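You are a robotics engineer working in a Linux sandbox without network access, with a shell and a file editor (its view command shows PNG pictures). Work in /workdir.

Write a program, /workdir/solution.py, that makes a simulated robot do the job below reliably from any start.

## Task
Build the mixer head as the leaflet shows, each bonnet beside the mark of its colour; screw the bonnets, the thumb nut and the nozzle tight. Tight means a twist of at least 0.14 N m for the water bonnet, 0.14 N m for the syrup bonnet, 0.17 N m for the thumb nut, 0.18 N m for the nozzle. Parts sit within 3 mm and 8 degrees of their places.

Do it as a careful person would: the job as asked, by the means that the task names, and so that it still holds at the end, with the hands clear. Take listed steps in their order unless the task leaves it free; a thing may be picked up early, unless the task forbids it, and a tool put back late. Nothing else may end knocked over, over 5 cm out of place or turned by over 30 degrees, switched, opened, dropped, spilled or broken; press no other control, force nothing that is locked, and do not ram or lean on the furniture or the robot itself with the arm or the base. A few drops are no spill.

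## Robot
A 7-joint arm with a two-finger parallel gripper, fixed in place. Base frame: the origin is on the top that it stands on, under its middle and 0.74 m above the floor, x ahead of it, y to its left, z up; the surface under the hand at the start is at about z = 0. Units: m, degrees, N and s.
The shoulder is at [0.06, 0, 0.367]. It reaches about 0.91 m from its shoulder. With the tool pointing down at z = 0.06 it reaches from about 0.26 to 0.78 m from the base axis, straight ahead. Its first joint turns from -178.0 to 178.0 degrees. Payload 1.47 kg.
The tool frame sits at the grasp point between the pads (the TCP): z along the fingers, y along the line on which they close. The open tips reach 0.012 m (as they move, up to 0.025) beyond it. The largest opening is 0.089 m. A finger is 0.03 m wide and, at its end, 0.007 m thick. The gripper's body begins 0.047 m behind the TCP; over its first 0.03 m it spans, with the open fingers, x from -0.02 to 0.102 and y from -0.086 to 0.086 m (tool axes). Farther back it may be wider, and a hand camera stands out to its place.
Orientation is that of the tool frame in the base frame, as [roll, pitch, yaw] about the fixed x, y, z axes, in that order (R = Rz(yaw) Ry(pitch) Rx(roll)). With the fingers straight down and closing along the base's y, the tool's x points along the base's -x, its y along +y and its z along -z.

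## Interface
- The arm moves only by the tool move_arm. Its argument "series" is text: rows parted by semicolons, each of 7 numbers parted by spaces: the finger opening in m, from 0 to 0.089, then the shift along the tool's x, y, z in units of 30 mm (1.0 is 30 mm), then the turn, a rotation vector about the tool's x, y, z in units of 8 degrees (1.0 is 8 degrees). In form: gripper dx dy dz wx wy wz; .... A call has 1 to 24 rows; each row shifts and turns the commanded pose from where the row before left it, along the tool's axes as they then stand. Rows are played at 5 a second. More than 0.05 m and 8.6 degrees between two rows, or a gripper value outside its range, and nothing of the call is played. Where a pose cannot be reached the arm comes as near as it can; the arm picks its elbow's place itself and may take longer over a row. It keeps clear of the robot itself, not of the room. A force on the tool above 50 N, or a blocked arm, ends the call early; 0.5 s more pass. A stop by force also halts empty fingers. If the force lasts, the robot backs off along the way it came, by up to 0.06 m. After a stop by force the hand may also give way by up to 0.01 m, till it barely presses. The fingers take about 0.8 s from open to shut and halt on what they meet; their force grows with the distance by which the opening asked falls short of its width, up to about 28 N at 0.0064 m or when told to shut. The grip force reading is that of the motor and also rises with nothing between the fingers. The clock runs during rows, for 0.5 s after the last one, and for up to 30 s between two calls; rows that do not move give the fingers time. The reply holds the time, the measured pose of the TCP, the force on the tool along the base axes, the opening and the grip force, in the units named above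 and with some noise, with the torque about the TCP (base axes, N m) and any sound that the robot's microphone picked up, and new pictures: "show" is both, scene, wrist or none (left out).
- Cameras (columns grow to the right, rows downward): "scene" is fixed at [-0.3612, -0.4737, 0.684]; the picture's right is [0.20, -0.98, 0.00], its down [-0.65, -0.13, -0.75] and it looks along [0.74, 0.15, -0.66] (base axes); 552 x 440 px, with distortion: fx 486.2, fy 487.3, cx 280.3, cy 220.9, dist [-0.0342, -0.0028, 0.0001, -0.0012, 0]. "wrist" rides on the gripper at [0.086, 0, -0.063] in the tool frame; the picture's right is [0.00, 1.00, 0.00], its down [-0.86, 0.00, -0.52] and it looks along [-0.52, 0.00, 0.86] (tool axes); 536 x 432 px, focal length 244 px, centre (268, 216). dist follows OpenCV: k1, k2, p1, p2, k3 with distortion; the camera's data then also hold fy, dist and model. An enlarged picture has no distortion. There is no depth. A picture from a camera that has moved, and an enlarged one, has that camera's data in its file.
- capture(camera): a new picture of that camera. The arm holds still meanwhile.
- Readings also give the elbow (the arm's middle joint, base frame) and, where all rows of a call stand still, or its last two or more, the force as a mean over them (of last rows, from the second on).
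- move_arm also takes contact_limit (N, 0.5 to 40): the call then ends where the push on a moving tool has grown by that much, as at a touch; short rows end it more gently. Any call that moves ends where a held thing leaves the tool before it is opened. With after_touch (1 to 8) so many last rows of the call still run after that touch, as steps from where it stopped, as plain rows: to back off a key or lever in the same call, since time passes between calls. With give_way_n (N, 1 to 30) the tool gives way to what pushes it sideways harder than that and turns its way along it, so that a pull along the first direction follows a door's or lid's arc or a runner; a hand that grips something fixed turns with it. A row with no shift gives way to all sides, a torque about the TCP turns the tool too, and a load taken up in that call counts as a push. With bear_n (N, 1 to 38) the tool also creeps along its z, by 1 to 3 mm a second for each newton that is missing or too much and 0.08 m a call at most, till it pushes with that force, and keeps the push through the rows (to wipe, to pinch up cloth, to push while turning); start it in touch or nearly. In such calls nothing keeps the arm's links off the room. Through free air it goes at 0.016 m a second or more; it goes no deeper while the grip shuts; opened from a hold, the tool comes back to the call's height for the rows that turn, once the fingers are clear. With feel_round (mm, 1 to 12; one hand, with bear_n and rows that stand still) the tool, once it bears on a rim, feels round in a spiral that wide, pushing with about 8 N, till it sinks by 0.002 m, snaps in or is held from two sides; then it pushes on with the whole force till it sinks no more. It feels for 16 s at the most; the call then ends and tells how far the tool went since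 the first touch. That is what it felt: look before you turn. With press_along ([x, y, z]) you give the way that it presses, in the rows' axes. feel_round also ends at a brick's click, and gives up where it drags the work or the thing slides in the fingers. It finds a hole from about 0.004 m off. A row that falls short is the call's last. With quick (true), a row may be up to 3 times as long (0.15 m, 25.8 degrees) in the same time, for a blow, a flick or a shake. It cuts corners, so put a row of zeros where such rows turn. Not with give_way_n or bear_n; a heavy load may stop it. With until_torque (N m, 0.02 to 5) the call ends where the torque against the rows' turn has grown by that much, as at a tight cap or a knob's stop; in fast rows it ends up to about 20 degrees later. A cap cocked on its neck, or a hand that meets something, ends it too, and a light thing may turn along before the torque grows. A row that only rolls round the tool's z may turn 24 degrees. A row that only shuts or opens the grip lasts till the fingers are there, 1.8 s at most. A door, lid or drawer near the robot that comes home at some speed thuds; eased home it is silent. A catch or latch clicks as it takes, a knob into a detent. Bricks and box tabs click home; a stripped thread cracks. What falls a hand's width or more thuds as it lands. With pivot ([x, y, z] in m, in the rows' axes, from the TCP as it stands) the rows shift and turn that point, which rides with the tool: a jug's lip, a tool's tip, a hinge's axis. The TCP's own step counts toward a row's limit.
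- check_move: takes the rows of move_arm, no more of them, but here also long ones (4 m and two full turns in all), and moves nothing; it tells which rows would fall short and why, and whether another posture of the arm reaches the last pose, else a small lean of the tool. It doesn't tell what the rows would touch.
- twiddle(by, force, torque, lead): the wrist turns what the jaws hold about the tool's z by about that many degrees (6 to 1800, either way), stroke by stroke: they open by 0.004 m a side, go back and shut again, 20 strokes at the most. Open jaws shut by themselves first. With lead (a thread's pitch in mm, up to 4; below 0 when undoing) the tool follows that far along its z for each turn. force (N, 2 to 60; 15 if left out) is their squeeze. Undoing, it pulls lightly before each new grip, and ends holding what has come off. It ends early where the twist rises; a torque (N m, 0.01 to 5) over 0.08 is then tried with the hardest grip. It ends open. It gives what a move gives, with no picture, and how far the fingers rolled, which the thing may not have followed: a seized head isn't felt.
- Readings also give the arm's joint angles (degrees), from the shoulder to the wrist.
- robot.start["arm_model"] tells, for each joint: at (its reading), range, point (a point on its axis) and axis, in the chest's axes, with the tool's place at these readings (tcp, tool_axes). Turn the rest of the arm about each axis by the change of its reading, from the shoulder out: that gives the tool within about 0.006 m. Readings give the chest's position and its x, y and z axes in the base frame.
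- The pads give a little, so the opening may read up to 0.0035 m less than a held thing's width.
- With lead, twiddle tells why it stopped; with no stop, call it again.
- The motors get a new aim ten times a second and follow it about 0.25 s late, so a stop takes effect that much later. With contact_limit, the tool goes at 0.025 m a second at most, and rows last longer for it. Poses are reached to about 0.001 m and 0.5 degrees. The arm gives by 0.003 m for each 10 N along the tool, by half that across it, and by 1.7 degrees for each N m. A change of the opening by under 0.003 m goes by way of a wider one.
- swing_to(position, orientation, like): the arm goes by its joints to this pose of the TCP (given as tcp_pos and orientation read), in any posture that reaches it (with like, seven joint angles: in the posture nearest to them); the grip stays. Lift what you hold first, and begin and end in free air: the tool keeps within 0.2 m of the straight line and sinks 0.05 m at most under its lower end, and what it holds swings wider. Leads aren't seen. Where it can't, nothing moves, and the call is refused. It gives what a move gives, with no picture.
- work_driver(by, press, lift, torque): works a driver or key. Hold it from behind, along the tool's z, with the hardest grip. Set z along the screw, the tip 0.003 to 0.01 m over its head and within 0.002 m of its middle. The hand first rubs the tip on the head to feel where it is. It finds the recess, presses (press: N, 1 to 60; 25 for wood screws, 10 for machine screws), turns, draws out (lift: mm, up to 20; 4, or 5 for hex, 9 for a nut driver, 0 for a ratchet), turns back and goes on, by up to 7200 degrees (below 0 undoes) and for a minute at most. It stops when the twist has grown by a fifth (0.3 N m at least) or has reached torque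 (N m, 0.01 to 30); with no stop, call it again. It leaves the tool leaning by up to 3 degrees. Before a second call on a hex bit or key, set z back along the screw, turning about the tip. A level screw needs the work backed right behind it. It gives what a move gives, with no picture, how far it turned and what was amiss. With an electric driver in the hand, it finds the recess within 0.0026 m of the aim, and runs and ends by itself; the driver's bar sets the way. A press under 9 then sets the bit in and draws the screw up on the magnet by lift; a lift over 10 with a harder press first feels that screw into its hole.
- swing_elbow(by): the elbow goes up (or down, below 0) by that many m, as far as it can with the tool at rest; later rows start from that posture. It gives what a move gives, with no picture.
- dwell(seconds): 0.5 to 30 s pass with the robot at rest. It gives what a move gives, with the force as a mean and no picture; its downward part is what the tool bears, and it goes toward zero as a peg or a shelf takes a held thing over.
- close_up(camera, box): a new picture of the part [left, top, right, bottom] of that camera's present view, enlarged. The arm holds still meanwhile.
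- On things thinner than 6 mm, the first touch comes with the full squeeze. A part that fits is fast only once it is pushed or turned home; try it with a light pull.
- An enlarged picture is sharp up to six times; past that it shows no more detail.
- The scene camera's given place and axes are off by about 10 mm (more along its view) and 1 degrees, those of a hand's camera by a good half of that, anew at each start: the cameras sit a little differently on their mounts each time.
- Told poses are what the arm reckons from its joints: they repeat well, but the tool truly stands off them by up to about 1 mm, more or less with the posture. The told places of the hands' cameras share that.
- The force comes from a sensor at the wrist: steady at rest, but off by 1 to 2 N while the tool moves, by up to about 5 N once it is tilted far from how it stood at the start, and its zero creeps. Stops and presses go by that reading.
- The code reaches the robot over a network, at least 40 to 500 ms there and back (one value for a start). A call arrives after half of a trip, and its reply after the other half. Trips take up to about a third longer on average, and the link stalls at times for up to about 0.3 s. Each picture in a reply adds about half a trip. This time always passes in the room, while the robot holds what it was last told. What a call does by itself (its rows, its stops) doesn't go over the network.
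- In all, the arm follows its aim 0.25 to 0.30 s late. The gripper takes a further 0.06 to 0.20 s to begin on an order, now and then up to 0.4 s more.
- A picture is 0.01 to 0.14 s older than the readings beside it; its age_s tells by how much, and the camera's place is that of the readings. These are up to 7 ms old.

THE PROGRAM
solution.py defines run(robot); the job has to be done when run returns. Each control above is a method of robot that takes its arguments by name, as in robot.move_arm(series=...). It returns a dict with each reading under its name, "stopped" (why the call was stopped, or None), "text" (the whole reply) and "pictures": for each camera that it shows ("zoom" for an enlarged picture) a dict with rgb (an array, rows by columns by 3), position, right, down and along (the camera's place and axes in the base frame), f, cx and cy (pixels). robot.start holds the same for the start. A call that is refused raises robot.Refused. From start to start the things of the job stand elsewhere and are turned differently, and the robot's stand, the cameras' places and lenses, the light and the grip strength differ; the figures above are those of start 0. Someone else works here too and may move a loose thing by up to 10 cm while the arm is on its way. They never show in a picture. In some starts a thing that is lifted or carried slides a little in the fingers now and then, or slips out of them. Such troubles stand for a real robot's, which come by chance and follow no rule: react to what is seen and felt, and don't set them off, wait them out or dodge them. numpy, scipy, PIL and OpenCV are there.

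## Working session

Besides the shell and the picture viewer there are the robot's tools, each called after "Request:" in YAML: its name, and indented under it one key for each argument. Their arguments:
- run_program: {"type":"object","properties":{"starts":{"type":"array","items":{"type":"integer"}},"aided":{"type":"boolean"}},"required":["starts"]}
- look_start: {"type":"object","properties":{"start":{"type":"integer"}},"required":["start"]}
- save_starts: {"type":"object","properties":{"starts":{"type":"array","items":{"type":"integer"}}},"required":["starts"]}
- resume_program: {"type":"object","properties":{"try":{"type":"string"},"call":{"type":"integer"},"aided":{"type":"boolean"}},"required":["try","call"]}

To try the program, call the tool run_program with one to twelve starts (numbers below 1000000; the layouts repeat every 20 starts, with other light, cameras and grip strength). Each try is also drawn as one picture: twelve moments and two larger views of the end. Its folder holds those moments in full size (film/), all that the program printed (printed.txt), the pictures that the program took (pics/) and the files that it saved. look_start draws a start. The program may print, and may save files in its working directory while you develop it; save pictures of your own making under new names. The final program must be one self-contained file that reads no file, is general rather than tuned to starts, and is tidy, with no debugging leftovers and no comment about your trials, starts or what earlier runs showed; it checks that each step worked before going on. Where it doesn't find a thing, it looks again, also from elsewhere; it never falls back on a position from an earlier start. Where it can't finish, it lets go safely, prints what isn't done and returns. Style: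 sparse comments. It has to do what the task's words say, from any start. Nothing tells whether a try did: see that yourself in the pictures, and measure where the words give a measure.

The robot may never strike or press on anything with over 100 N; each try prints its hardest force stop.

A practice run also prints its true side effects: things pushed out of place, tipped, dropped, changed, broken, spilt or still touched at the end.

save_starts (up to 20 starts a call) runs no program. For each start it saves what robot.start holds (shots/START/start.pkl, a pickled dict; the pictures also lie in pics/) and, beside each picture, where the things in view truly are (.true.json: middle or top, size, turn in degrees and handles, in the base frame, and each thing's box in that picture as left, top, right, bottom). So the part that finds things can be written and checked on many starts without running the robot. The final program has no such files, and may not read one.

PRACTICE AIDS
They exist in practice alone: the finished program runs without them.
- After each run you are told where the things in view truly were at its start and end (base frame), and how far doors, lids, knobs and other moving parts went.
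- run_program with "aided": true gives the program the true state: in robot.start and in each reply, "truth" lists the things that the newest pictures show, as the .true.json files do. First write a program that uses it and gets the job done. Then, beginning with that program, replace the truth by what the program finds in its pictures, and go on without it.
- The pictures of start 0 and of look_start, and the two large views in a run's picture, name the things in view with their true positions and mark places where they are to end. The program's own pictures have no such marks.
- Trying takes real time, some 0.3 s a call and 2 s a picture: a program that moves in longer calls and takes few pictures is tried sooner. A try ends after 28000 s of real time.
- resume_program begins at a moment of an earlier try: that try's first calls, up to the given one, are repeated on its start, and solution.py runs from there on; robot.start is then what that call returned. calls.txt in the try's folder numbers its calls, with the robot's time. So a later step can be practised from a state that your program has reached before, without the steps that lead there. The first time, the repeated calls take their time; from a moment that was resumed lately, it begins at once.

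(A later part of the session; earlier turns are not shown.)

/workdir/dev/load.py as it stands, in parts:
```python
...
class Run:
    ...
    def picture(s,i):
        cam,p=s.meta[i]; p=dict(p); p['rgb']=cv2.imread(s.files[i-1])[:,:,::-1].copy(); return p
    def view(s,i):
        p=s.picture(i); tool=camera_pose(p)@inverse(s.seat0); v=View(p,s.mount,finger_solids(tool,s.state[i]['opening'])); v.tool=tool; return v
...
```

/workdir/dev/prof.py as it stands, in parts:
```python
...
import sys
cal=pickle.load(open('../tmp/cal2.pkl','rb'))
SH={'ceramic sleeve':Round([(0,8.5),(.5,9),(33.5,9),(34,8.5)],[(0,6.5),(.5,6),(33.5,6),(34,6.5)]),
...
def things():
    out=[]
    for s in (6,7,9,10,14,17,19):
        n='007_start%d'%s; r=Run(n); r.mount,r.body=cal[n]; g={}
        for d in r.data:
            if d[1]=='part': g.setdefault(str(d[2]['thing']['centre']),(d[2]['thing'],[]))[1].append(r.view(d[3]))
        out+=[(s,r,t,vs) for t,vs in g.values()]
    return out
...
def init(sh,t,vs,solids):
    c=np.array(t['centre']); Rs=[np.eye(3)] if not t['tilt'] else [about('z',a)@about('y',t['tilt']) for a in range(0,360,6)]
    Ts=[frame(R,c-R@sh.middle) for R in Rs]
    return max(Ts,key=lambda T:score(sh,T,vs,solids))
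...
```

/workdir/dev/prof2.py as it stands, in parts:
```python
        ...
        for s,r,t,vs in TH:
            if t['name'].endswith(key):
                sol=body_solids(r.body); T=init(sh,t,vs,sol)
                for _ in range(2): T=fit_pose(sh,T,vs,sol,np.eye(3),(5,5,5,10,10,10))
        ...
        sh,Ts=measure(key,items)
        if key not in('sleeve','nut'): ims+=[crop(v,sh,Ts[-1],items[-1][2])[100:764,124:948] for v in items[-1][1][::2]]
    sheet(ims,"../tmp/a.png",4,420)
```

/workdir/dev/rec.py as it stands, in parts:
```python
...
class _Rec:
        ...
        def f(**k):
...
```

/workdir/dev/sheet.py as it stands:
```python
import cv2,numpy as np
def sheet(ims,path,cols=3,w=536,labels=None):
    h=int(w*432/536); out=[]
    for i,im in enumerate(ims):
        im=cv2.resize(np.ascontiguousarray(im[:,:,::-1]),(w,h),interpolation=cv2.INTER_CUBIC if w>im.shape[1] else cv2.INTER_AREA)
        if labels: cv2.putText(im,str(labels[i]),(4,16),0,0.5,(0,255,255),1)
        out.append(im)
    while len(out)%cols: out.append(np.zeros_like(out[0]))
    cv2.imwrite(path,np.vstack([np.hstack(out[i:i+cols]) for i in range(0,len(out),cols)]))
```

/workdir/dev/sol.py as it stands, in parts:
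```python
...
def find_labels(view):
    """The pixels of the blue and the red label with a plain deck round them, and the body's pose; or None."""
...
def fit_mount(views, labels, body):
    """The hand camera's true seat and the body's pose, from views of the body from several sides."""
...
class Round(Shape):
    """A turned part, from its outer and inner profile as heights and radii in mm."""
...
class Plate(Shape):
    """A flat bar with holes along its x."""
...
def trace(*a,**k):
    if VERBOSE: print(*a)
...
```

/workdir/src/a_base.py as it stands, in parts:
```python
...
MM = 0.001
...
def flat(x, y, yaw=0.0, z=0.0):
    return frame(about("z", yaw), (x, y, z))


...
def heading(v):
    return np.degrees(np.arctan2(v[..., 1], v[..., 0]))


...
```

Request:
run_program:
  starts: [0,1,2,3,4,5,8,11,12,15,16,18]
  aided: true

```text
start 0: the program ran to its end; ended at 73 s after 54 calls; force stops 0; side effects: none; picture: runs/008_start0/film.png
truly, at the start (base frame, m): ceramic sleeve middle [0.3, -0.399, 0.017], turned -120.0 degrees; flow piston middle [-0.015, -0.267, 0.022], turned 167.0 degrees; spring middle [0.269, -0.343, 0.01], turned 169.0 degrees; solenoid coil middle [0.694, -0.17, 0.027], turned 19.0 degrees; ceramic sleeve middle [0.177, -0.418, 0.017], turned 133.0 degrees; flow piston middle [-0.032, -0.227, 0.022], turned -83.0 degrees; spring middle [0.358, -0.061, 0.01], turned 5.0 degrees; solenoid coil middle [0.578, -0.415, 0.015], turned -34.0 degrees; coil yoke middle [0.683, -0.234, 0.022], turned 19.0 degrees; nozzle seal middle [0.574, -0.263, 0.023], turned 19.0 degrees; diffuser middle [0.743, -0.409, 0.021], turned 28.0 degrees; water bonnet middle [0.148, -0.338, 0.041], turned -102.0 degrees; syrup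 bonnet middle [0.275, -0.213, 0.017], turned -146.0 degrees; thumb nut middle [0.63, -0.418, 0.008], turned -43.0 degrees; nozzle middle [0.334, -0.156, 0.035], turned -62.0 degrees; regulator parts board middle [0.13, -0.275, 0.006], turned 0.0 degrees
truly, at the end (base frame, m): ceramic sleeve middle [0.3, -0.399, 0.017], turned -120.0 degrees; flow piston middle [-0.015, -0.267, 0.022], turned 167.0 degrees; spring middle [0.269, -0.343, 0.01], turned 169.0 degrees; solenoid coil middle [0.694, -0.17, 0.027], turned 19.0 degrees; ceramic sleeve middle [0.177, -0.418, 0.017], turned 133.0 degrees; flow piston middle [-0.032, -0.227, 0.022], turned -83.0 degrees; spring middle [0.358, -0.061, 0.01], turned 5.0 degrees; solenoid coil middle [0.578, -0.415, 0.015], turned -34.0 degrees; coil yoke middle [0.683, -0.234, 0.022], turned 19.0 degrees; nozzle seal middle [0.574, -0.263, 0.023], turned 19.0 degrees; diffuser middle [0.743, -0.409, 0.021], turned 28.0 degrees; water bonnet middle [0.148, -0.338, 0.041], turned -102.0 degrees; syrup bonnet middle [0.275, -0.213, 0.017], turned -146.0 degrees; thumb nut middle [0.63, -0.418, 0.008], turned -43.0 degrees; nozzle middle [0.334, -0.156, 0.035], turned -62.0 degrees; nozzle parts board middle [0.623, -0.189, 0.01], turned 19.0 degrees
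real 85 cpu 1 pics 23

start 1: the program ran to its end; ended at 79 s after 51 calls; force stops 0; side effects: none; picture: runs/008_start1/film.png
truly, at the start (base frame, m): ceramic sleeve middle [0.288, -0.238, 0.017], turned 168.0 degrees; flow piston middle [0.181, 0.102, 0.022], turned 11.0 degrees; spring middle [0.341, 0.308, 0.01], turned -101.0 degrees; solenoid coil middle [0.622, 0.098, 0.015], turned 142.0 degrees; ceramic sleeve middle [0.34, -0.18, 0.017], turned 104.0 degrees; flow piston middle [0.17, -0.155, 0.022], turned 158.0 degrees; spring middle [0.296, 0.196, 0.01], turned 159.0 degrees; solenoid coil middle [0.636, 0.455, 0.027], turned 47.0 degrees; coil yoke middle [0.698, 0.438, 0.022], turned 47.0 degrees; nozzle seal middle [0.615, 0.361, 0.023], turned 47.0 degrees; diffuser middle [0.7, 0.184, 0.021], turned 164.0 degrees; water bonnet middle [0.322, -0.088, 0.041], turned -30.0 degrees; syrup bonnet middle [0.344, 0.043, 0.029], turned 138.0 degrees; thumb nut middle [0.63, 0.544, 0.02], turned 137.0 degrees; nozzle middle [0.523, 0.101, 0.035], turned -174.0 degrees; regulator parts board middle [0.286, -0.032, 0.006], turned 45.0 degrees
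truly, at the end (base frame, m): ceramic sleeve middle [0.288, -0.238, 0.017], turned 168.0 degrees; flow piston middle [0.181, 0.102, 0.022], turned 11.0 degrees; spring middle [0.341, 0.308, 0.01], turned -101.0 degrees; solenoid coil middle [0.622, 0.098, 0.015], turned 142.0 degrees; ceramic sleeve middle [0.34, -0.18, 0.017], turned 104.0 degrees; flow piston middle [0.17, -0.155, 0.022], turned 158.0 degrees; spring middle [0.296, 0.196, 0.01], turned 159.0 degrees; solenoid coil middle [0.636, 0.455, 0.027], turned 47.0 degrees; coil yoke middle [0.698, 0.438, 0.022], turned 47.0 degrees; nozzle seal middle [0.615, 0.361, 0.023], turned 47.0 degrees; diffuser middle [0.7, 0.184, 0.021], turned 164.0 degrees; water bonnet middle [0.322, -0.088, 0.041], turned -30.0 degrees; syrup bonnet middle [0.344, 0.043, 0.029], turned 138.0 degrees; thumb nut middle [0.63, 0.544, 0.02], turned 137.0 degrees; nozzle middle [0.523, 0.101, 0.035], turned -174.0 degrees; mixer head leaflet middle [0.231, 0.445, 0.133], turned 51.0 degrees
real 89 cpu 1 pics 23

start 2: the program ran to its end; ended at 62 s after 52 calls; force stops 0; side effects: none; picture: runs/008_start2/film.png
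truly, at the start (base frame, m): ceramic sleeve middle [0.129, -0.638, 0.017], turned -120.0 degrees; flow piston middle [0.415, -0.432, 0.022], turned -162.0 degrees; spring middle [0.195, -0.258, 0.01], turned 92.0 degrees; solenoid coil middle [0.415, -0.174, 0.015], turned 25.0 degrees; ceramic sleeve middle [0.416, -0.585, 0.017], turned -141.0 degrees; flow piston middle [0.411, -0.657, 0.022], turned 118.0 degrees; spring middle [0.371, -0.449, 0.01], turned -5.0 degrees; solenoid coil middle [0.131, -0.278, 0.015], turned -147.0 degrees; coil yoke middle [0.326, -0.067, 0.022], turned 94.0 degrees; nozzle seal middle [0.327, -0.181, 0.023], turned 94.0 degrees; diffuser middle [0.157, -0.39, 0.021], turned -66.0 degrees; water bonnet middle [0.13, -0.705, 0.029], turned -84.0 degrees; syrup bonnet middle [0.156, -0.548, 0.017], turned 42.0 degrees; thumb nut middle [0.217, 0.044, 0.008], turned -139.0 degrees; nozzle middle [0.42, -0.042, 0.035], turned -7.0 degrees; nozzle parts board middle [0.268, -0.117, 0.01], turned 94.0 degrees
truly, at the end (base frame, m): ceramic sleeve middle [0.129, -0.638, 0.017], turned -120.0 degrees; flow piston middle [0.415, -0.432, 0.022], turned -162.0 degrees; spring middle [0.195, -0.258, 0.01], turned 92.0 degrees; solenoid coil middle [0.415, -0.174, 0.015], turned 25.0 degrees; ceramic sleeve middle [0.416, -0.585, 0.017], turned -141.0 degrees; flow piston middle [0.411, -0.657, 0.022], turned 118.0 degrees; spring middle [0.371, -0.449, 0.01], turned -5.0 degrees; solenoid coil middle [0.131, -0.278, 0.015], turned -147.0 degrees; coil yoke middle [0.326, -0.067, 0.022], turned 94.0 degrees; nozzle seal middle [0.327, -0.181, 0.023], turned 94.0 degrees; diffuser middle [0.157, -0.39, 0.021], turned -66.0 degrees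; water bonnet middle [0.13, -0.705, 0.029], turned -84.0 degrees; syrup bonnet middle [0.156, -0.548, 0.017], turned 42.0 degrees; thumb nut middle [0.217, 0.044, 0.008], turned -139.0 degrees; nozzle middle [0.42, -0.042, 0.035], turned -7.0 degrees; mixer head leaflet middle [-0.056, -0.51, 0.133], turned 75.0 degrees
real 74 cpu 1 pics 23

start 3: the program ran to its end; ended at 65 s after 51 calls; force stops 0; side effects: none; picture: runs/008_start3/film.png
truly, at the start (base frame, m): ceramic sleeve middle [0.422, -0.31, 0.017], turned 59.0 degrees; flow piston middle [0.323, -0.446, 0.022], turned 50.0 degrees; spring middle [0.085, -0.573, 0.01], turned -125.0 degrees; solenoid coil middle [0.424, -0.204, 0.015], turned -145.0 degrees; ceramic sleeve middle [0.213, -0.42, 0.017], turned -32.0 degrees; flow piston middle [0.369, -0.226, 0.022], turned 101.0 degrees; spring middle [0.085, -0.325, 0.01], turned -151.0 degrees; solenoid coil middle [0.12, -0.181, 0.015], turned -116.0 degrees; coil yoke middle [0.321, 0.054, 0.022], turned 90.0 degrees; nozzle seal middle [0.314, -0.059, 0.023], turned 90.0 degrees; diffuser middle [0.204, 0.008, 0.025], turned 90.0 degrees; water bonnet middle [0.195, -0.729, 0.029], turned 22.0 degrees; syrup bonnet middle [0.131, -0.57, 0.029], turned -97.0 degrees; thumb nut middle [0.414, 0.029, 0.008], turned -113.0 degrees; nozzle middle [0.344, -0.318, 0.038], turned -103.0 degrees; mixer head leaflet middle [-0.081, -0.363, 0.133], turned 90.0 degrees
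truly, at the end (base frame, m): ceramic sleeve middle [0.422, -0.31, 0.017], turned 59.0 degrees; flow piston middle [0.323, -0.446, 0.022], turned 50.0 degrees; spring middle [0.085, -0.573, 0.01], turned -125.0 degrees; solenoid coil middle [0.424, -0.204, 0.015], turned -145.0 degrees; ceramic sleeve middle [0.213, -0.42, 0.017], turned -32.0 degrees; flow piston middle [0.369, -0.226, 0.022], turned 101.0 degrees; spring middle [0.085, -0.325, 0.01], turned -151.0 degrees; solenoid coil middle [0.12, -0.181, 0.015], turned -116.0 degrees; coil yoke middle [0.321, 0.054, 0.022], turned 90.0 degrees; nozzle seal middle [0.314, -0.059, 0.023], turned 90.0 degrees; diffuser middle [0.204, 0.008, 0.025], turned 90.0 degrees; water bonnet middle [0.195, -0.729, 0.029], turned 22.0 degrees; syrup bonnet middle [0.131, -0.57, 0.029], turned -97.0 degrees; thumb nut middle [0.414, 0.029, 0.008], turned -113.0 degrees; nozzle middle [0.411, -0.432, 0.026], turned 128.0 degrees; mixer head leaflet middle [-0.081, -0.363, 0.133], turned 90.0 degrees
real 76 cpu 1 pics 23

start 4: the program ran to its end; ended at 61 s after 50 calls; force stops 0; side effects: none; picture: runs/008_start4/film.png
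truly, at the start (base frame, m): ceramic sleeve middle [0.324, -0.225, 0.017], turned -2.0 degrees; flow piston middle [0.366, -0.263, 0.022], turned 140.0 degrees; spring middle [0.339, -0.297, 0.007], turned 141.0 degrees; solenoid coil middle [0.58, -0.646, 0.027], turned -39.0 degrees; ceramic sleeve middle [-0.031, -0.197, 0.017], turned -43.0 degrees; flow piston middle [0.279, -0.161, 0.022], turned -139.0 degrees; spring middle [0.379, -0.524, 0.01], turned -74.0 degrees; solenoid coil middle [0.534, -0.608, 0.027], turned -39.0 degrees; coil yoke middle [0.521, -0.671, 0.022], turned -39.0 degrees; nozzle seal middle [0.438, -0.594, 0.023], turned -39.0 degrees; diffuser middle [0.297, -0.554, 0.021], turned 17.0 degrees; water bonnet middle [0.212, -0.215, 0.041], turned -79.0 degrees; syrup bonnet middle [0.143, -0.334, 0.041], turned -146.0 degrees; thumb nut middle [0.45, -0.361, 0.008], turned -24.0 degrees; nozzle middle [0.254, -0.479, 0.035], turned 103.0 degrees; mixer head leaflet middle [0.597, -0.259, 0.133], turned -34.0 degrees
truly, at the end (base frame, m): ceramic sleeve middle [0.324, -0.225, 0.017], turned -2.0 degrees; flow piston middle [0.366, -0.263, 0.022], turned 140.0 degrees; spring middle [0.339, -0.297, 0.007], turned 141.0 degrees; solenoid coil middle [0.58, -0.646, 0.027], turned -39.0 degrees; ceramic sleeve middle [-0.031, -0.197, 0.017], turned -43.0 degrees; flow piston middle [0.279, -0.161, 0.022], turned -139.0 degrees; spring middle [0.379, -0.524, 0.01], turned -74.0 degrees; solenoid coil middle [0.534, -0.608, 0.027], turned -39.0 degrees; coil yoke middle [0.521, -0.671, 0.022], turned -39.0 degrees; nozzle seal middle [0.438, -0.594, 0.023], turned -39.0 degrees; diffuser middle [0.297, -0.554, 0.021], turned 17.0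 degrees; water bonnet middle [0.212, -0.215, 0.041], turned -79.0 degrees; syrup bonnet middle [0.143, -0.334, 0.041], turned -146.0 degrees; thumb nut middle [0.45, -0.361, 0.008], turned -24.0 degrees; nozzle middle [0.254, -0.479, 0.035], turned 103.0 degrees; nozzle parts board middle [0.525, -0.595, 0.01], turned -39.0 degrees
real 73 cpu 1 pics 23

start 5: the program ran to its end; ended at 68 s after 53 calls; force stops 0; side effects: none; picture: runs/008_start5/film.png
truly, at the start (base frame, m): ceramic sleeve middle [0.409, -0.551, 0.017], turned 111.0 degrees; flow piston middle [0.42, -0.498, 0.022], turned -114.0 degrees; spring middle [0.201, -0.42, 0.01], turned 174.0 degrees; solenoid coil middle [0.464, -0.123, 0.015], turned 161.0 degrees; ceramic sleeve middle [0.214, -0.483, 0.009], turned -89.0 degrees; flow piston middle [0.291, -0.544, 0.007], turned -159.0 degrees; spring middle [0.199, -0.731, 0.01], turned 170.0 degrees; solenoid coil middle [0.292, -0.121, 0.027], turned 64.0 degrees; coil yoke middle [0.357, -0.119, 0.022], turned 64.0 degrees; nozzle seal middle [0.301, -0.218, 0.023], turned 64.0 degrees; diffuser middle [0.462, -0.261, 0.021], turned 134.0 degrees; water bonnet middle [0.186, -0.619, 0.029], turned -175.0 degrees; syrup bonnet middle [0.254, -0.593, 0.041], turned -41.0 degrees; thumb nut middle [0.26, -0.039, 0.02], turned 154.0 degrees; nozzle middle [0.477, -0.393, 0.035], turned 140.0 degrees; nozzle parts board middle [0.281, -0.132, 0.01], turned 64.0 degrees
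truly, at the end (base frame, m): ceramic sleeve middle [0.409, -0.551, 0.017], turned 111.0 degrees; flow piston middle [0.42, -0.498, 0.022], turned -114.0 degrees; spring middle [0.201, -0.42, 0.01], turned 174.0 degrees; solenoid coil middle [0.464, -0.123, 0.015], turned 161.0 degrees; ceramic sleeve middle [0.214, -0.483, 0.009], turned -89.0 degrees; flow piston middle [0.291, -0.544, 0.007], turned -159.0 degrees; spring middle [0.199, -0.731, 0.01], turned 170.0 degrees; solenoid coil middle [0.292, -0.121, 0.027], turned 64.0 degrees; coil yoke middle [0.357, -0.119, 0.022], turned 64.0 degrees; nozzle seal middle [0.301, -0.218, 0.023], turned 64.0 degrees; diffuser middle [0.462, -0.261, 0.021], turned 134.0 degrees; water bonnet middle [0.186, -0.619, 0.029], turned -175.0 degrees; syrup bonnet middle [0.254, -0.593, 0.041], turned -41.0 degrees; thumb nut middle [0.26, -0.039, 0.02], turned 154.0 degrees; nozzle middle [0.477, -0.393, 0.035], turned 140.0 degrees; mixer head leaflet middle [-0.016, -0.487, 0.133], turned 101.0 degrees
real 81 cpu 1 pics 23

start 8: the program ran to its end; ended at 66 s after 48 calls; force stops 0; side effects: none; picture: runs/008_start8/film.png
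truly, at the start (base frame, m): ceramic sleeve middle [0.631, -0.103, 0.017], turned -53.0 degrees; flow piston middle [0.571, -0.212, 0.022], turned -52.0 degrees; spring middle [0.612, -0.062, 0.01], turned 163.0 degrees; solenoid coil middle [0.217, 0.198, 0.027], turned 116.0 degrees; ceramic sleeve middle [0.548, 0.052, 0.017], turned 32.0 degrees; flow piston middle [0.539, -0.051, 0.022], turned 114.0 degrees; spring middle [0.546, -0.236, 0.01], turned -74.0 degrees; solenoid coil middle [0.243, 0.144, 0.027], turned 116.0 degrees; coil yoke middle [0.281, 0.195, 0.022], turned 116.0 degrees; nozzle seal middle [0.324, 0.09, 0.023], turned 116.0 degrees; diffuser middle [0.195, 0.104, 0.025], turned 116.0 degrees; water bonnet middle [0.662, -0.4, 0.041], turned -50.0 degrees; syrup bonnet middle [0.578, -0.404, 0.016], turned -42.0 degrees; thumb nut middle [0.158, 0.17, 0.02], turned -154.0 degrees; nozzle middle [0.308, -0.123, 0.035], turned 119.0 degrees; nozzle parts board middle [0.245, 0.128, 0.01], turned 116.0 degrees
truly, at the end (base frame, m): ceramic sleeve middle [0.631, -0.103, 0.017], turned -53.0 degrees; flow piston middle [0.571, -0.212, 0.022], turned -52.0 degrees; spring middle [0.612, -0.062, 0.01], turned 163.0 degrees; solenoid coil middle [0.217, 0.198, 0.027], turned 116.0 degrees; ceramic sleeve middle [0.548, 0.052, 0.017], turned 32.0 degrees; flow piston middle [0.539, -0.051, 0.022], turned 114.0 degrees; spring middle [0.546, -0.236, 0.01], turned -74.0 degrees; solenoid coil middle [0.243, 0.144, 0.027], turned 116.0 degrees; coil yoke middle [0.281, 0.195, 0.022], turned 116.0 degrees; nozzle seal middle [0.324, 0.09, 0.023], turned 116.0 degrees; diffuser middle [0.195, 0.104, 0.025], turned 116.0 degrees; water bonnet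 middle [0.662, -0.4, 0.041], turned -50.0 degrees; syrup bonnet middle [0.578, -0.404, 0.016], turned -42.0 degrees; thumb nut middle [0.158, 0.17, 0.02], turned -154.0 degrees; nozzle middle [0.308, -0.123, 0.035], turned 119.0 degrees; regulator parts board middle [0.7, -0.313, 0.006], turned 139.0 degrees
real 78 cpu 1 pics 23

start 11: the program ran to its end; ended at 86 s after 49 calls; force stops 0; side effects: none; picture: runs/008_start11/film.png
truly, at the start (base frame, m): ceramic sleeve middle [0.779, 0.189, 0.017], turned -25.0 degrees; flow piston middle [0.532, 0.466, 0.022], turned 53.0 degrees; spring middle [0.301, 0.453, 0.01], turned -34.0 degrees; solenoid coil middle [0.307, 0.398, 0.015], turned 13.0 degrees; ceramic sleeve middle [0.349, 0.154, 0.017], turned 84.0 degrees; flow piston middle [0.55, 0.19, 0.022], turned 153.0 degrees; spring middle [0.631, 0.138, 0.01], turned 15.0 degrees; solenoid coil middle [0.285, 0.198, 0.015], turned 36.0 degrees; coil yoke middle [0.027, 0.359, 0.022], turned 163.0 degrees; nozzle seal middle [0.133, 0.319, 0.023], turned 163.0 degrees; diffuser middle [0.053, 0.47, 0.021], turned -135.0 degrees; water bonnet middle [0.608, 0.26, 0.041], turned -28.0 degrees; syrup bonnet middle [0.478, 0.209, 0.029], turned -161.0 degrees; thumb nut middle [0.109, 0.487, 0.008], turned -68.0 degrees; nozzle middle [0.42, 0.45, 0.035], turned -72.0 degrees; mixer head leaflet middle [0.389, -0.012, 0.133], turned -174.0 degrees
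truly, at the end (base frame, m): solenoid coil middle [0.307, 0.398, 0.015], turned 13.0 degrees; ceramic sleeve middle [0.349, 0.154, 0.017], turned 84.0 degrees; flow piston middle [0.55, 0.19, 0.022], turned 153.0 degrees; spring middle [0.631, 0.138, 0.01], turned 15.0 degrees; solenoid coil middle [0.285, 0.198, 0.015], turned 36.0 degrees; coil yoke middle [0.027, 0.359, 0.022], turned 163.0 degrees; nozzle seal middle [0.133, 0.319, 0.023], turned 163.0 degrees; diffuser middle [0.053, 0.47, 0.021], turned -135.0 degrees; syrup bonnet middle [0.478, 0.209, 0.029], turned -161.0 degrees; thumb nut middle [0.109, 0.487, 0.008], turned -68.0 degrees; nozzle parts board middle [0.052, 0.286, 0.01], turned 163.0 degrees
real 91 cpu 1 pics 23

start 12: the program ran to its end; ended at 70 s after 47 calls; force stops 0; side effects: none; picture: runs/008_start12/film.png
truly, at the start (base frame, m): ceramic sleeve middle [0.691, -0.165, 0.017], turned 38.0 degrees; flow piston middle [0.431, -0.302, 0.022], turned 105.0 degrees; spring middle [0.619, -0.123, 0.01], turned 158.0 degrees; solenoid coil middle [0.245, 0.079, 0.027], turned 150.0 degrees; ceramic sleeve middle [0.65, -0.153, 0.017], turned -72.0 degrees; flow piston middle [0.706, -0.223, 0.022], turned -100.0 degrees; spring middle [0.799, -0.252, 0.01], turned -166.0 degrees; solenoid coil middle [0.514, -0.012, 0.015], turned -55.0 degrees; coil yoke middle [0.299, 0.113, 0.022], turned 150.0 degrees; nozzle seal middle [0.394, 0.051, 0.023], turned 150.0 degrees; diffuser middle [0.28, -0.011, 0.025], turned 150.0 degrees; water bonnet middle [0.574, -0.436, 0.029], turned -129.0 degrees; syrup bonnet middle [0.532, -0.407, 0.016], turned 137.0 degrees; thumb nut middle [0.212, 0.022,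 0.02], turned -120.0 degrees; nozzle middle [0.378, -0.238, 0.035], turned 20.0 degrees; nozzle parts board middle [0.307, 0.037, 0.01], turned 150.0 degrees
truly, at the end (base frame, m): ceramic sleeve middle [0.691, -0.165, 0.017], turned 38.0 degrees; flow piston middle [0.431, -0.302, 0.022], turned 105.0 degrees; spring middle [0.619, -0.123, 0.01], turned 158.0 degrees; solenoid coil middle [0.245, 0.079, 0.027], turned 150.0 degrees; ceramic sleeve middle [0.65, -0.153, 0.017], turned -72.0 degrees; flow piston middle [0.706, -0.223, 0.022], turned -100.0 degrees; spring middle [0.799, -0.252, 0.01], turned -166.0 degrees; solenoid coil middle [0.514, -0.012, 0.015], turned -55.0 degrees; coil yoke middle [0.299, 0.113, 0.022], turned 150.0 degrees; nozzle seal middle [0.394, 0.051, 0.023], turned 150.0 degrees; diffuser middle [0.28, -0.011, 0.025], turned 150.0 degrees; water bonnet middle [0.574, -0.436, 0.029], turned -129.0 degrees; syrup bonnet middle [0.532, -0.407, 0.016], turned 137.0 degrees; thumb nut middle [0.212, 0.022, 0.02], turned -120.0 degrees; nozzle middle [0.378, -0.238, 0.035], turned 20.0 degrees; regulator parts board middle [0.668, -0.35, 0.006], turned 135.0 degrees
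real 81 cpu 1 pics 23

start 15: the program ran to its end; ended at 57 s after 48 calls; force stops 0; side effects: none; picture: runs/008_start15/film.png
truly, at the start (base frame, m): ceramic sleeve middle [0.338, 0.271, 0.009], turned 132.0 degrees; flow piston middle [0.563, 0.161, 0.022], turned 59.0 degrees; spring middle [0.517, 0.146, 0.01], turned -38.0 degrees; solenoid coil middle [0.735, 0.361, 0.015], turned -8.0 degrees; ceramic sleeve middle [0.142, 0.271, 0.017], turned -143.0 degrees; flow piston middle [0.276, 0.41, 0.022], turned 72.0 degrees; spring middle [0.258, -0.03, 0.01], turned 68.0 degrees; solenoid coil middle [0.612, 0.237, 0.015], turned 171.0 degrees; coil yoke middle [0.74, 0.479, 0.022], turned 45.0 degrees; nozzle seal middle [0.655, 0.403, 0.023], turned 45.0 degrees; diffuser middle [0.453, 0.484, 0.021], turned 33.0 degrees; water bonnet middle [0.32, 0.014, 0.041], turned 151.0 degrees; syrup bonnet middle [0.445, 0.08, 0.041], turned 5.0 degrees; thumb nut middle [0.584, 0.308, 0.008], turned -22.0 degrees; nozzle middle [0.376, 0.424, 0.035], turned 176.0 degrees; mixer head leaflet middle [0.298, 0.62, 0.133], turned 42.0 degrees
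truly, at the end (base frame, m): ceramic sleeve middle [0.338, 0.271, 0.009], turned 132.0 degrees; flow piston middle [0.563, 0.161, 0.022], turned 59.0 degrees; spring middle [0.517, 0.146, 0.01], turned -38.0 degrees; solenoid coil middle [0.735, 0.361, 0.015], turned -8.0 degrees; ceramic sleeve middle [0.142, 0.271, 0.017], turned -143.0 degrees; flow piston middle [0.276, 0.41, 0.022], turned 72.0 degrees; spring middle [0.258, -0.03, 0.01], turned 68.0 degrees; solenoid coil middle [0.612, 0.237, 0.015], turned 171.0 degrees; coil yoke middle [0.74, 0.479, 0.022], turned 45.0 degrees; nozzle seal middle [0.655, 0.403, 0.023], turned 45.0 degrees; water bonnet middle [0.32, 0.014, 0.041], turned 151.0 degrees; syrup bonnet middle [0.445, 0.08, 0.041], turned 5.0 degrees; thumb nut middle [0.584, 0.308, 0.008], turned -22.0 degrees; nozzle middle [0.376, 0.424, 0.035], turned 176.0 degrees; regulator parts board middle [0.327, 0.098, 0.006], turned 42.0 degrees; mixer head leaflet middle [0.298, 0.62, 0.133], turned 42.0 degrees
real 72 cpu 1 pics 23

start 16: the program ran to its end; ended at 66 s after 47 calls; force stops 0; side effects: none; picture: runs/008_start16/film.png
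truly, at the start (base frame, m): ceramic sleeve middle [0.371, -0.598, 0.017], turned 164.0 degrees; flow piston middle [0.283, -0.422, 0.007], turned 8.0 degrees; spring middle [0.361, -0.508, 0.01], turned -43.0 degrees; solenoid coil middle [0.227, 0.09, 0.027], turned 93.0 degrees; ceramic sleeve middle [0.122, -0.394, 0.017], turned 52.0 degrees; flow piston middle [0.371, -0.23, 0.022], turned 24.0 degrees; spring middle [0.151, -0.238, 0.01], turned 170.0 degrees; solenoid coil middle [0.412, -0.028, 0.015], turned 76.0 degrees; coil yoke middle [0.285, 0.063, 0.022], turned 93.0 degrees; nozzle seal middle [0.283, -0.05, 0.023], turned 93.0 degrees; diffuser middle [0.122, -0.337, 0.021], turned 29.0 degrees; water bonnet middle [0.133, -0.694, 0.041], turned 30.0 degrees; syrup bonnet middle [0.194, -0.656, 0.041], turned 136.0 degrees; thumb nut middle [0.153, -0.179, 0.008], turned 176.0 degrees; nozzle middle [0.355, -0.328, 0.035], turned -93.0 degrees; mixer head leaflet middle [-0.073, -0.416, 0.133], turned 79.0 degrees
truly, at the end (base frame, m): ceramic sleeve middle [0.371, -0.598, 0.017], turned 164.0 degrees; flow piston middle [0.283, -0.422, 0.007], turned 8.0 degrees; spring middle [0.361, -0.508, 0.01], turned -43.0 degrees; solenoid coil middle [0.227, 0.09, 0.027], turned 93.0 degrees; ceramic sleeve middle [0.122, -0.394, 0.017], turned 52.0 degrees; flow piston middle [0.371, -0.23, 0.022], turned 24.0 degrees; spring middle [0.151, -0.238, 0.01], turned 170.0 degrees; solenoid coil middle [0.412, -0.028, 0.015], turned 76.0 degrees; coil yoke middle [0.285, 0.063, 0.022], turned 93.0 degrees; nozzle seal middle [0.283, -0.05, 0.023], turned 93.0 degrees; diffuser middle [0.122, -0.337, 0.021], turned 29.0 degrees; water bonnet middle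 [0.133, -0.694, 0.041], turned 30.0 degrees; syrup bonnet middle [0.194, -0.656, 0.041], turned 136.0 degrees; thumb nut middle [0.153, -0.179, 0.008], turned 176.0 degrees; nozzle middle [0.355, -0.328, 0.035], turned -93.0 degrees; mixer head leaflet middle [-0.073, -0.416, 0.133], turned 79.0 degrees
real 76 cpu 1 pics 23

start 18: the program ran to its end; ended at 69 s after 48 calls; force stops 0; side effects: none; picture: runs/008_start18/film.png
truly, at the start (base frame, m): ceramic sleeve middle [0.628, 0.33, 0.017], turned -88.0 degrees; flow piston middle [0.512, 0.345, 0.008], turned 4.0 degrees; spring middle [0.462, 0.148, 0.01], turned -119.0 degrees; solenoid coil middle [0.246, 0.421, 0.015], turned 94.0 degrees; ceramic sleeve middle [0.572, 0.36, 0.017], turned -64.0 degrees; flow piston middle [0.577, 0.396, 0.022], turned -83.0 degrees; spring middle [0.68, 0.125, 0.01], turned 116.0 degrees; solenoid coil middle [0.252, 0.195, 0.027], turned -177.0 degrees; coil yoke middle [0.219, 0.25, 0.022], turned -177.0 degrees; nozzle seal middle [0.332, 0.25, 0.023], turned -177.0 degrees; diffuser middle [0.544, 0.123, 0.021], turned -139.0 degrees; water bonnet middle [0.885, 0.205, 0.041], turned -106.0 degrees; syrup bonnet middle [0.731, 0.213, 0.041], turned 68.0 degrees; thumb nut middle [0.331, 0.415, 0.008], turned 113.0 degrees; nozzle middle [0.633, 0.21, 0.035], turned 170.0 degrees; nozzle parts board middle [0.267, 0.191, 0.01], turned -177.0 degrees
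truly, at the end (base frame, m): ceramic sleeve middle [0.628, 0.33, 0.017], turned -88.0 degrees; flow piston middle [0.512, 0.345, 0.008], turned 4.0 degrees; spring middle [0.462, 0.148, 0.01], turned -119.0 degrees; solenoid coil middle [0.246, 0.421, 0.015], turned 94.0 degrees; ceramic sleeve middle [0.572, 0.36, 0.017], turned -64.0 degrees; flow piston middle [0.577, 0.396, 0.022], turned -83.0 degrees; spring middle [0.68, 0.125, 0.01], turned 116.0 degrees; solenoid coil middle [0.252, 0.195, 0.027], turned -177.0 degrees; coil yoke middle [0.219, 0.25, 0.022], turned -177.0 degrees; nozzle seal middle [0.332, 0.25, 0.023], turned -177.0 degrees; diffuser middle [0.544, 0.123, 0.021], turned -139.0 degrees; water bonnet middle [0.885, 0.205, 0.041], turned -106.0 degrees; syrup bonnet middle [0.731, 0.213, 0.041], turned 68.0 degrees; thumb nut middle [0.331, 0.415, 0.008], turned 113.0 degrees; nozzle middle [0.633, 0.21, 0.035], turned 170.0 degrees; regulator parts board middle [0.806, 0.276, 0.006], turned 175.0 degrees
real 80 cpu 1 pics 23
```

```bash
cd /workdir/dev; python3 - <<'E'
from load import *
ims=[];lab=[]
for s in (0,1,2,3,4,5,8,11,12,15,16,18):
    r=Run('008_start%d'%s)
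    print(s,open(r.dir+'/trace.txt').readline().strip(),[ (d[2]['thing']['name'][-6:],d[3]) for d in r.data if d[1]=='part'][::3])
for s,n in ((2,'coil yoke'),(8,'coil yoke'),(12,'diffuser'),(16,'diffuser'),(3,'coil yoke'),(2,'diffuser'),(4,'diffuser')):
    r=Run('008_start%d'%s)
    for d in r.data:
        if d[1]=='part' and d[2]['thing']['name']==n: ims.append(r.picture(d[3])['rgb']); lab.append(f'{s}/{d[3]}')
sheet(ims[:12],'../tmp/a.png',4,400,lab)
r=Run('008_start3')
cv2.imwrite('../tmp/b.png',cv2.resize(cv2.imread(r.dir+'/film.png'),None,fx=.7,fy=.7,interpolation=cv2.INTER_AREA))
E
```

```text
0 [8 p4 11s] calibrated [-4.33 -2.25 -6.26] [ 399.88 -254.08] -0.14 0.17 [('spring', 15), ('spring', 18), ('l yoke', 21)]
1 [8 p4 11s] calibrated [ 0.7  -0.11 -0.51] [464.39 173.3 ] 44.84 0.13 [('ffuser', 15), ('bonnet', 18), ('spring', 21)]
2 [8 p4 10s] calibrated [ 1.13  0.69 -0.27] [ 254.85 -399.7 ] 89.86 0.15 [('l yoke', 15), ('bonnet', 18), ('ffuser', 21)]
3 [8 p4 10s] calibrated [ 1.65 -0.18 16.18] [ 255.49 -300.07] 89.19 0.29 [('l yoke', 15), ('spring', 18), ('spring', 21)]
4 [8 p4 11s] calibrated [-2.77  0.78 -3.85] [ 313.11 -392.53] -45.32 0.17 [('spring', 15), ('spring', 18), ('ffuser', 21)]
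5 [8 p4 12s] calibrated [ 0.76 -3.07 -7.95] [ 302.14 -400.12] 90.26 0.14 [('spring', 15), ('piston', 18), ('sleeve', 21)]
8 [8 p4 11s] calibrated [ 1.89 -2.49  0.23] [ 463.82 -101.5 ] 135.40 0.21 [('l yoke', 15), ('bonnet', 18), ('spring', 21)]
11 [8 p4 14s] calibrated [ -0.25  -6.28 -13.87] [349.35 305.42] -179.72 0.13 [('spring', 15), ('l yoke', 18), ('ffuser', 21)]
12 [8 p4 13s] calibrated [ 1.69 -3.32  6.57] [ 462.96 -173.09] 134.73 0.21 [('spring', 15), ('l yoke', 18), ('bonnet', 21)]
15 [8 p4 10s] calibrated [1.53 2.79 2.78] [462.9  314.33] 44.38 0.21 [('ffuser', 15), ('spring', 18), ('sleeve', 21)]
16 [8 p4 12s] calibrated [3.16 1.22 4.12] [ 254.64 -299.69] 89.85 0.18 [('piston', 15), ('spring', 18), ('ffuser', 21)]
18 [8 p4 12s] calibrated [ 2.74 -0.12 -1.49] [500.79 254.64] 179.97 0.17 [('piston', 15), ('spring', 18), ('spring', 21)]
```

View /workdir/tmp/a.png

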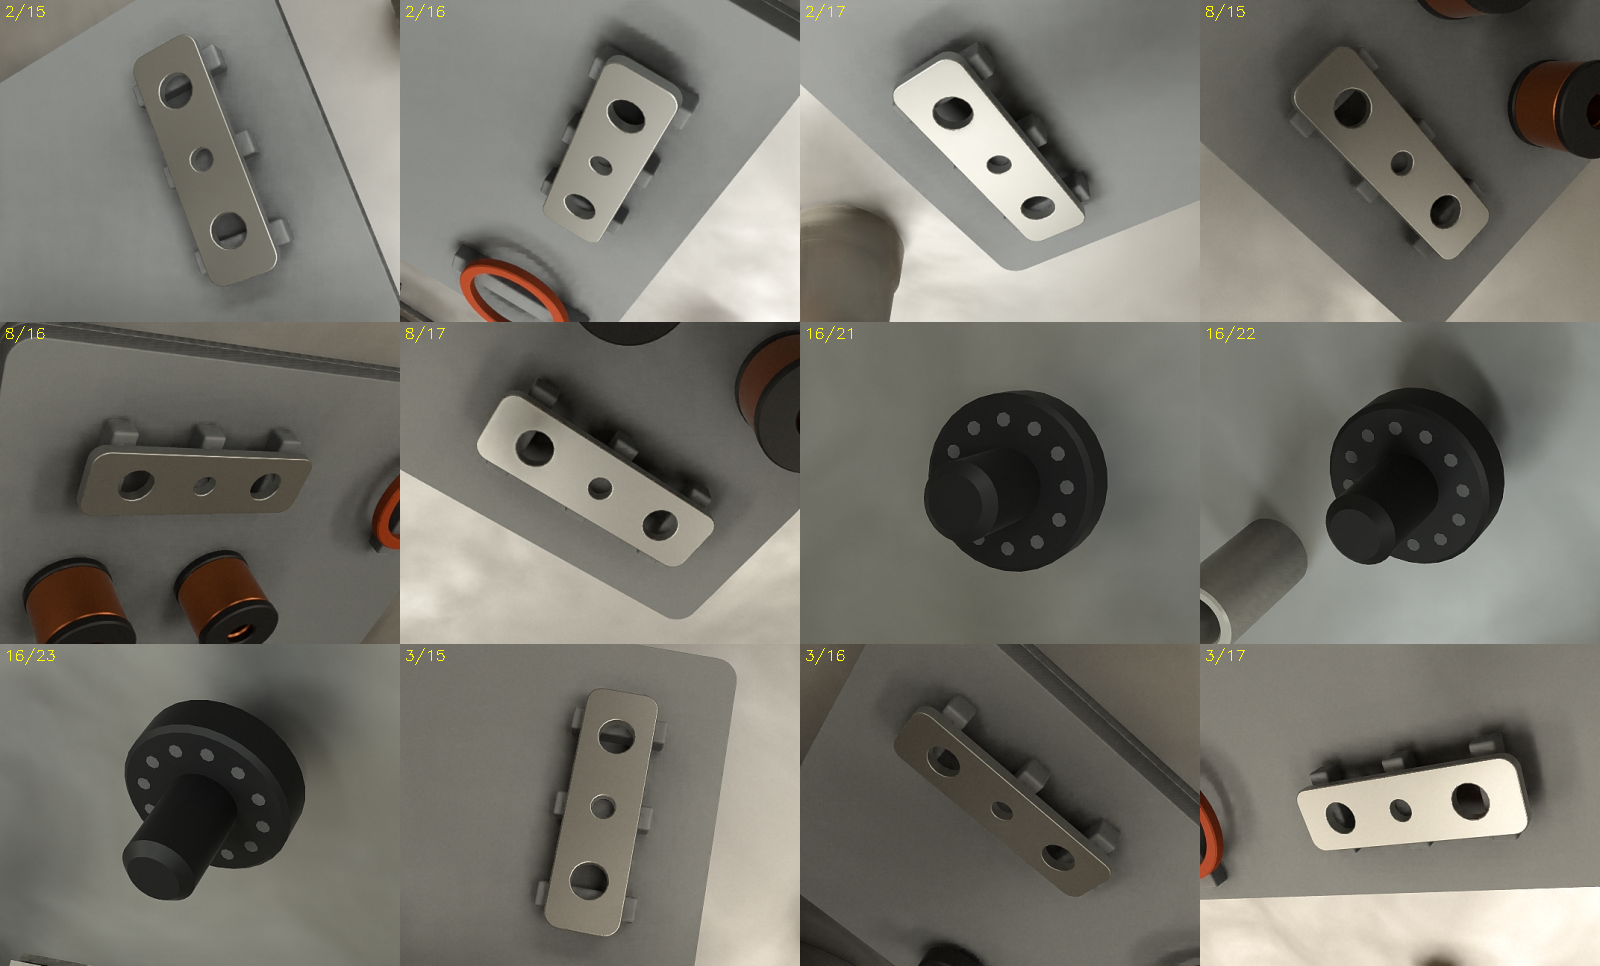

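View /workdir/tmp/b.png

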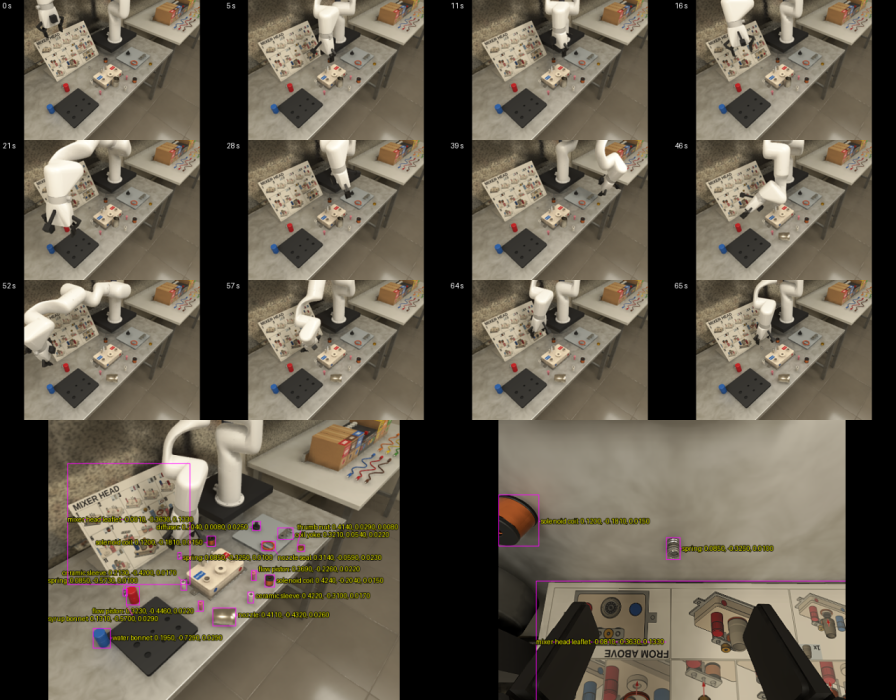

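```bash
cd /workdir
cd dev; cat > recal.py <<'E'
from load import *
import glob
out={}
for n in sorted(glob.glob('../runs/00[78]_*')):
    n=n.split('/')[-1]
    if n=='007_start3': continue
    r=Run(n); vs=[r.view(i) for i in range(1,r.ncal+11)]
    F=[(v,find_labels(v)) for v in vs]; F=[(v,f) for v,f in F if f and np.linalg.norm(f[1][:3,3]-r.body[:3,3])<.02]
    m4,b4,_=fit_mount([v for v,f in F[:4]],[f[0] for v,f in F[:4]],r.body)
    m,b,miss=fit_mount([v for v,f in F],[f[0] for v,f in F],r.body); out[n]=(m,b)
    print(n,len(F),m[:3,3]/MM,Rotation.from_matrix(m[:3,:3]).as_rotvec(degrees=True),'yaw %.2f (4 views %.2f) miss %.2f'%(heading(b[:3,0]),heading(b4[:3,0]),miss),(m4-m)[:3,3]/MM)
pickle.dump(out,open('../tmp/cal3.pkl','wb'))
E
python3 recal.py
sed -i "s/cal2.pkl/cal3.pkl/; s/for s in (6,7,9,10,14,17,19):/for n in cal:/; s/n='007_start%d'%s; r=Run(n)/s=int(n[9:]); r=Run(n)/" prof.py
python3 - <<'E'
s=open('prof2.py').read()
s=s.replace("'seal':","""'ser':(lambda p=7.4,c=.8,a=12,R=17,e=.8,b=20,r=7,f=1.5,H=42:Round([(0,p-c),(c,p),(a,p),(a,R-e),(a+e,R),(b-e,R),(b,R-e),(b,r),(H-f,r),(H,r-f)])),
'yoke':(lambda x=39.9,y=11.9,h=24,r=6,m=3.7:Plate(x,y,4,[(-h,r),(0,m),(h,r)])),
'seal':""")
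s=s.replace("T=init(sh,t,vs,sol)","T=init(sh,t,vs,sol)@flat(0,0,t['yaw']*(key=='yoke'))").replace("if t['name'].endswith(key):","if t['name'].endswith(key) and len(vs)>2:").replace("items[-1][1][::2]","items[-1][1]").replace(',4,420',',3,420')
open('prof2.py','w').write(s)
E
python3 prof2.py ser yoke
```

```text
007_start10 6 [ 2.06 -2.57 -6.54] [ 0.7   0.24 -0.68] yaw 135.02 (4 views 135.18) miss 0.21 [-0.14  0.31 -0.08]
007_start14 6 [-3.59  1.67  1.1 ] [0.15 0.02 0.55] yaw 179.93 (4 views -179.97) miss 0.21 [-0.1   0.9  -0.19]
007_start17 6 [-4.13  4.19  8.19] [0.16 0.12 0.15] yaw 180.00 (4 views -179.94) miss 0.16 [0.66 0.11 0.22]
007_start19 6 [-1.94 -0.2   2.93] [0.04 0.36 0.17] yaw 180.00 (4 views -179.92) miss 0.25 [-0.11  0.32 -0.11]
007_start6 6 [-4.67 -4.95 -1.67] [-0.27 -0.43  0.  ] yaw 0.13 (4 views -0.25) miss 0.23 [ 1.15 -0.43  0.31]
007_start7 7 [-5.26 -3.99  5.1 ] [0.52 0.1  0.31] yaw -0.02 (4 views 0.28) miss 0.19 [-0.61 -0.61  0.02]
007_start9 6 [ 2.78  0.42 -1.57] [ 0.64  0.6  -0.3 ] yaw -0.10 (4 views -0.42) miss 0.17 [ 0.67  0.44 -0.13]
008_start0 6 [-5.22 -3.23 -5.96] [-0.39  0.46  0.83] yaw 0.00 (4 views -0.13) miss 0.29 [ 0.88  0.99 -0.3 ]
008_start1 6 [ 0.14 -0.14 -0.55] [0.64 0.11 0.53] yaw 44.89 (4 views 44.84) miss 0.15 [0.57 0.03 0.04]
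008_start11 6 [  0.46  -6.24 -14.11] [-0.12 -0.19  0.09] yaw -179.81 (4 views -179.72) miss 0.16 [-0.71 -0.05  0.24]
008_start12 6 [ 0.88 -4.09  6.66] [-0.37  0.56 -0.41] yaw 135.05 (4 views 134.74) miss 0.17 [ 0.82  0.76 -0.09]
008_start15 6 [0.47 2.14 2.9 ] [-0.1  -0.02 -0.35] yaw 44.90 (4 views 44.38) miss 0.19 [ 1.06  0.65 -0.12]
008_start16 6 [3.42 1.54 4.  ] [ 0.75  0.02 -0.41] yaw 89.94 (4 views 89.85) miss 0.17 [-0.26 -0.33  0.12]
008_start18 6 [ 2.22 -0.05 -1.73] [0.04 0.55 0.06] yaw 179.84 (4 views 179.97) miss 0.17 [ 0.52 -0.07  0.24]
008_start2 6 [ 1.17  1.32 -0.53] [-0.05  0.08  0.06] yaw 89.93 (4 views 89.86) miss 0.17 [-0.04 -0.63  0.27]
008_start3 6 [-0.02 -0.43 16.33] [-0.4   0.08 -0.67] yaw 89.95 (4 views 89.18) miss 0.24 [ 1.66  0.25 -0.15]
008_start4 6 [-2.81  0.62 -3.7 ] [ 0.17  0.23 -0.27] yaw -44.79 (4 views -45.32) miss 0.16 [ 0.03  0.16 -0.14]
008_start5 6 [ 1.27 -2.76 -7.9 ] [0.21 0.43 0.68] yaw 89.88 (4 views 90.26) miss 0.13 [-0.52 -0.3  -0.06]
008_start8 6 [ 3.12 -1.36  0.09] [-0.41 -0.92 -0.6 ] yaw 135.05 (4 views 135.40) miss 0.22 [-1.23 -1.13  0.14]
ser med 0.067 {'p': 7.3, 'c': 1.0, 'a': 10.88, 'R': 16.98, 'e': 0.98, 'b': 20.68, 'r': 7.0, 'f': 1.86, 'H': 41.84}
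yoke med 0.099 {'x': 39.88, 'y': 11.82, 'h': 24.05, 'r': 5.85, 'm': 3.85}
```

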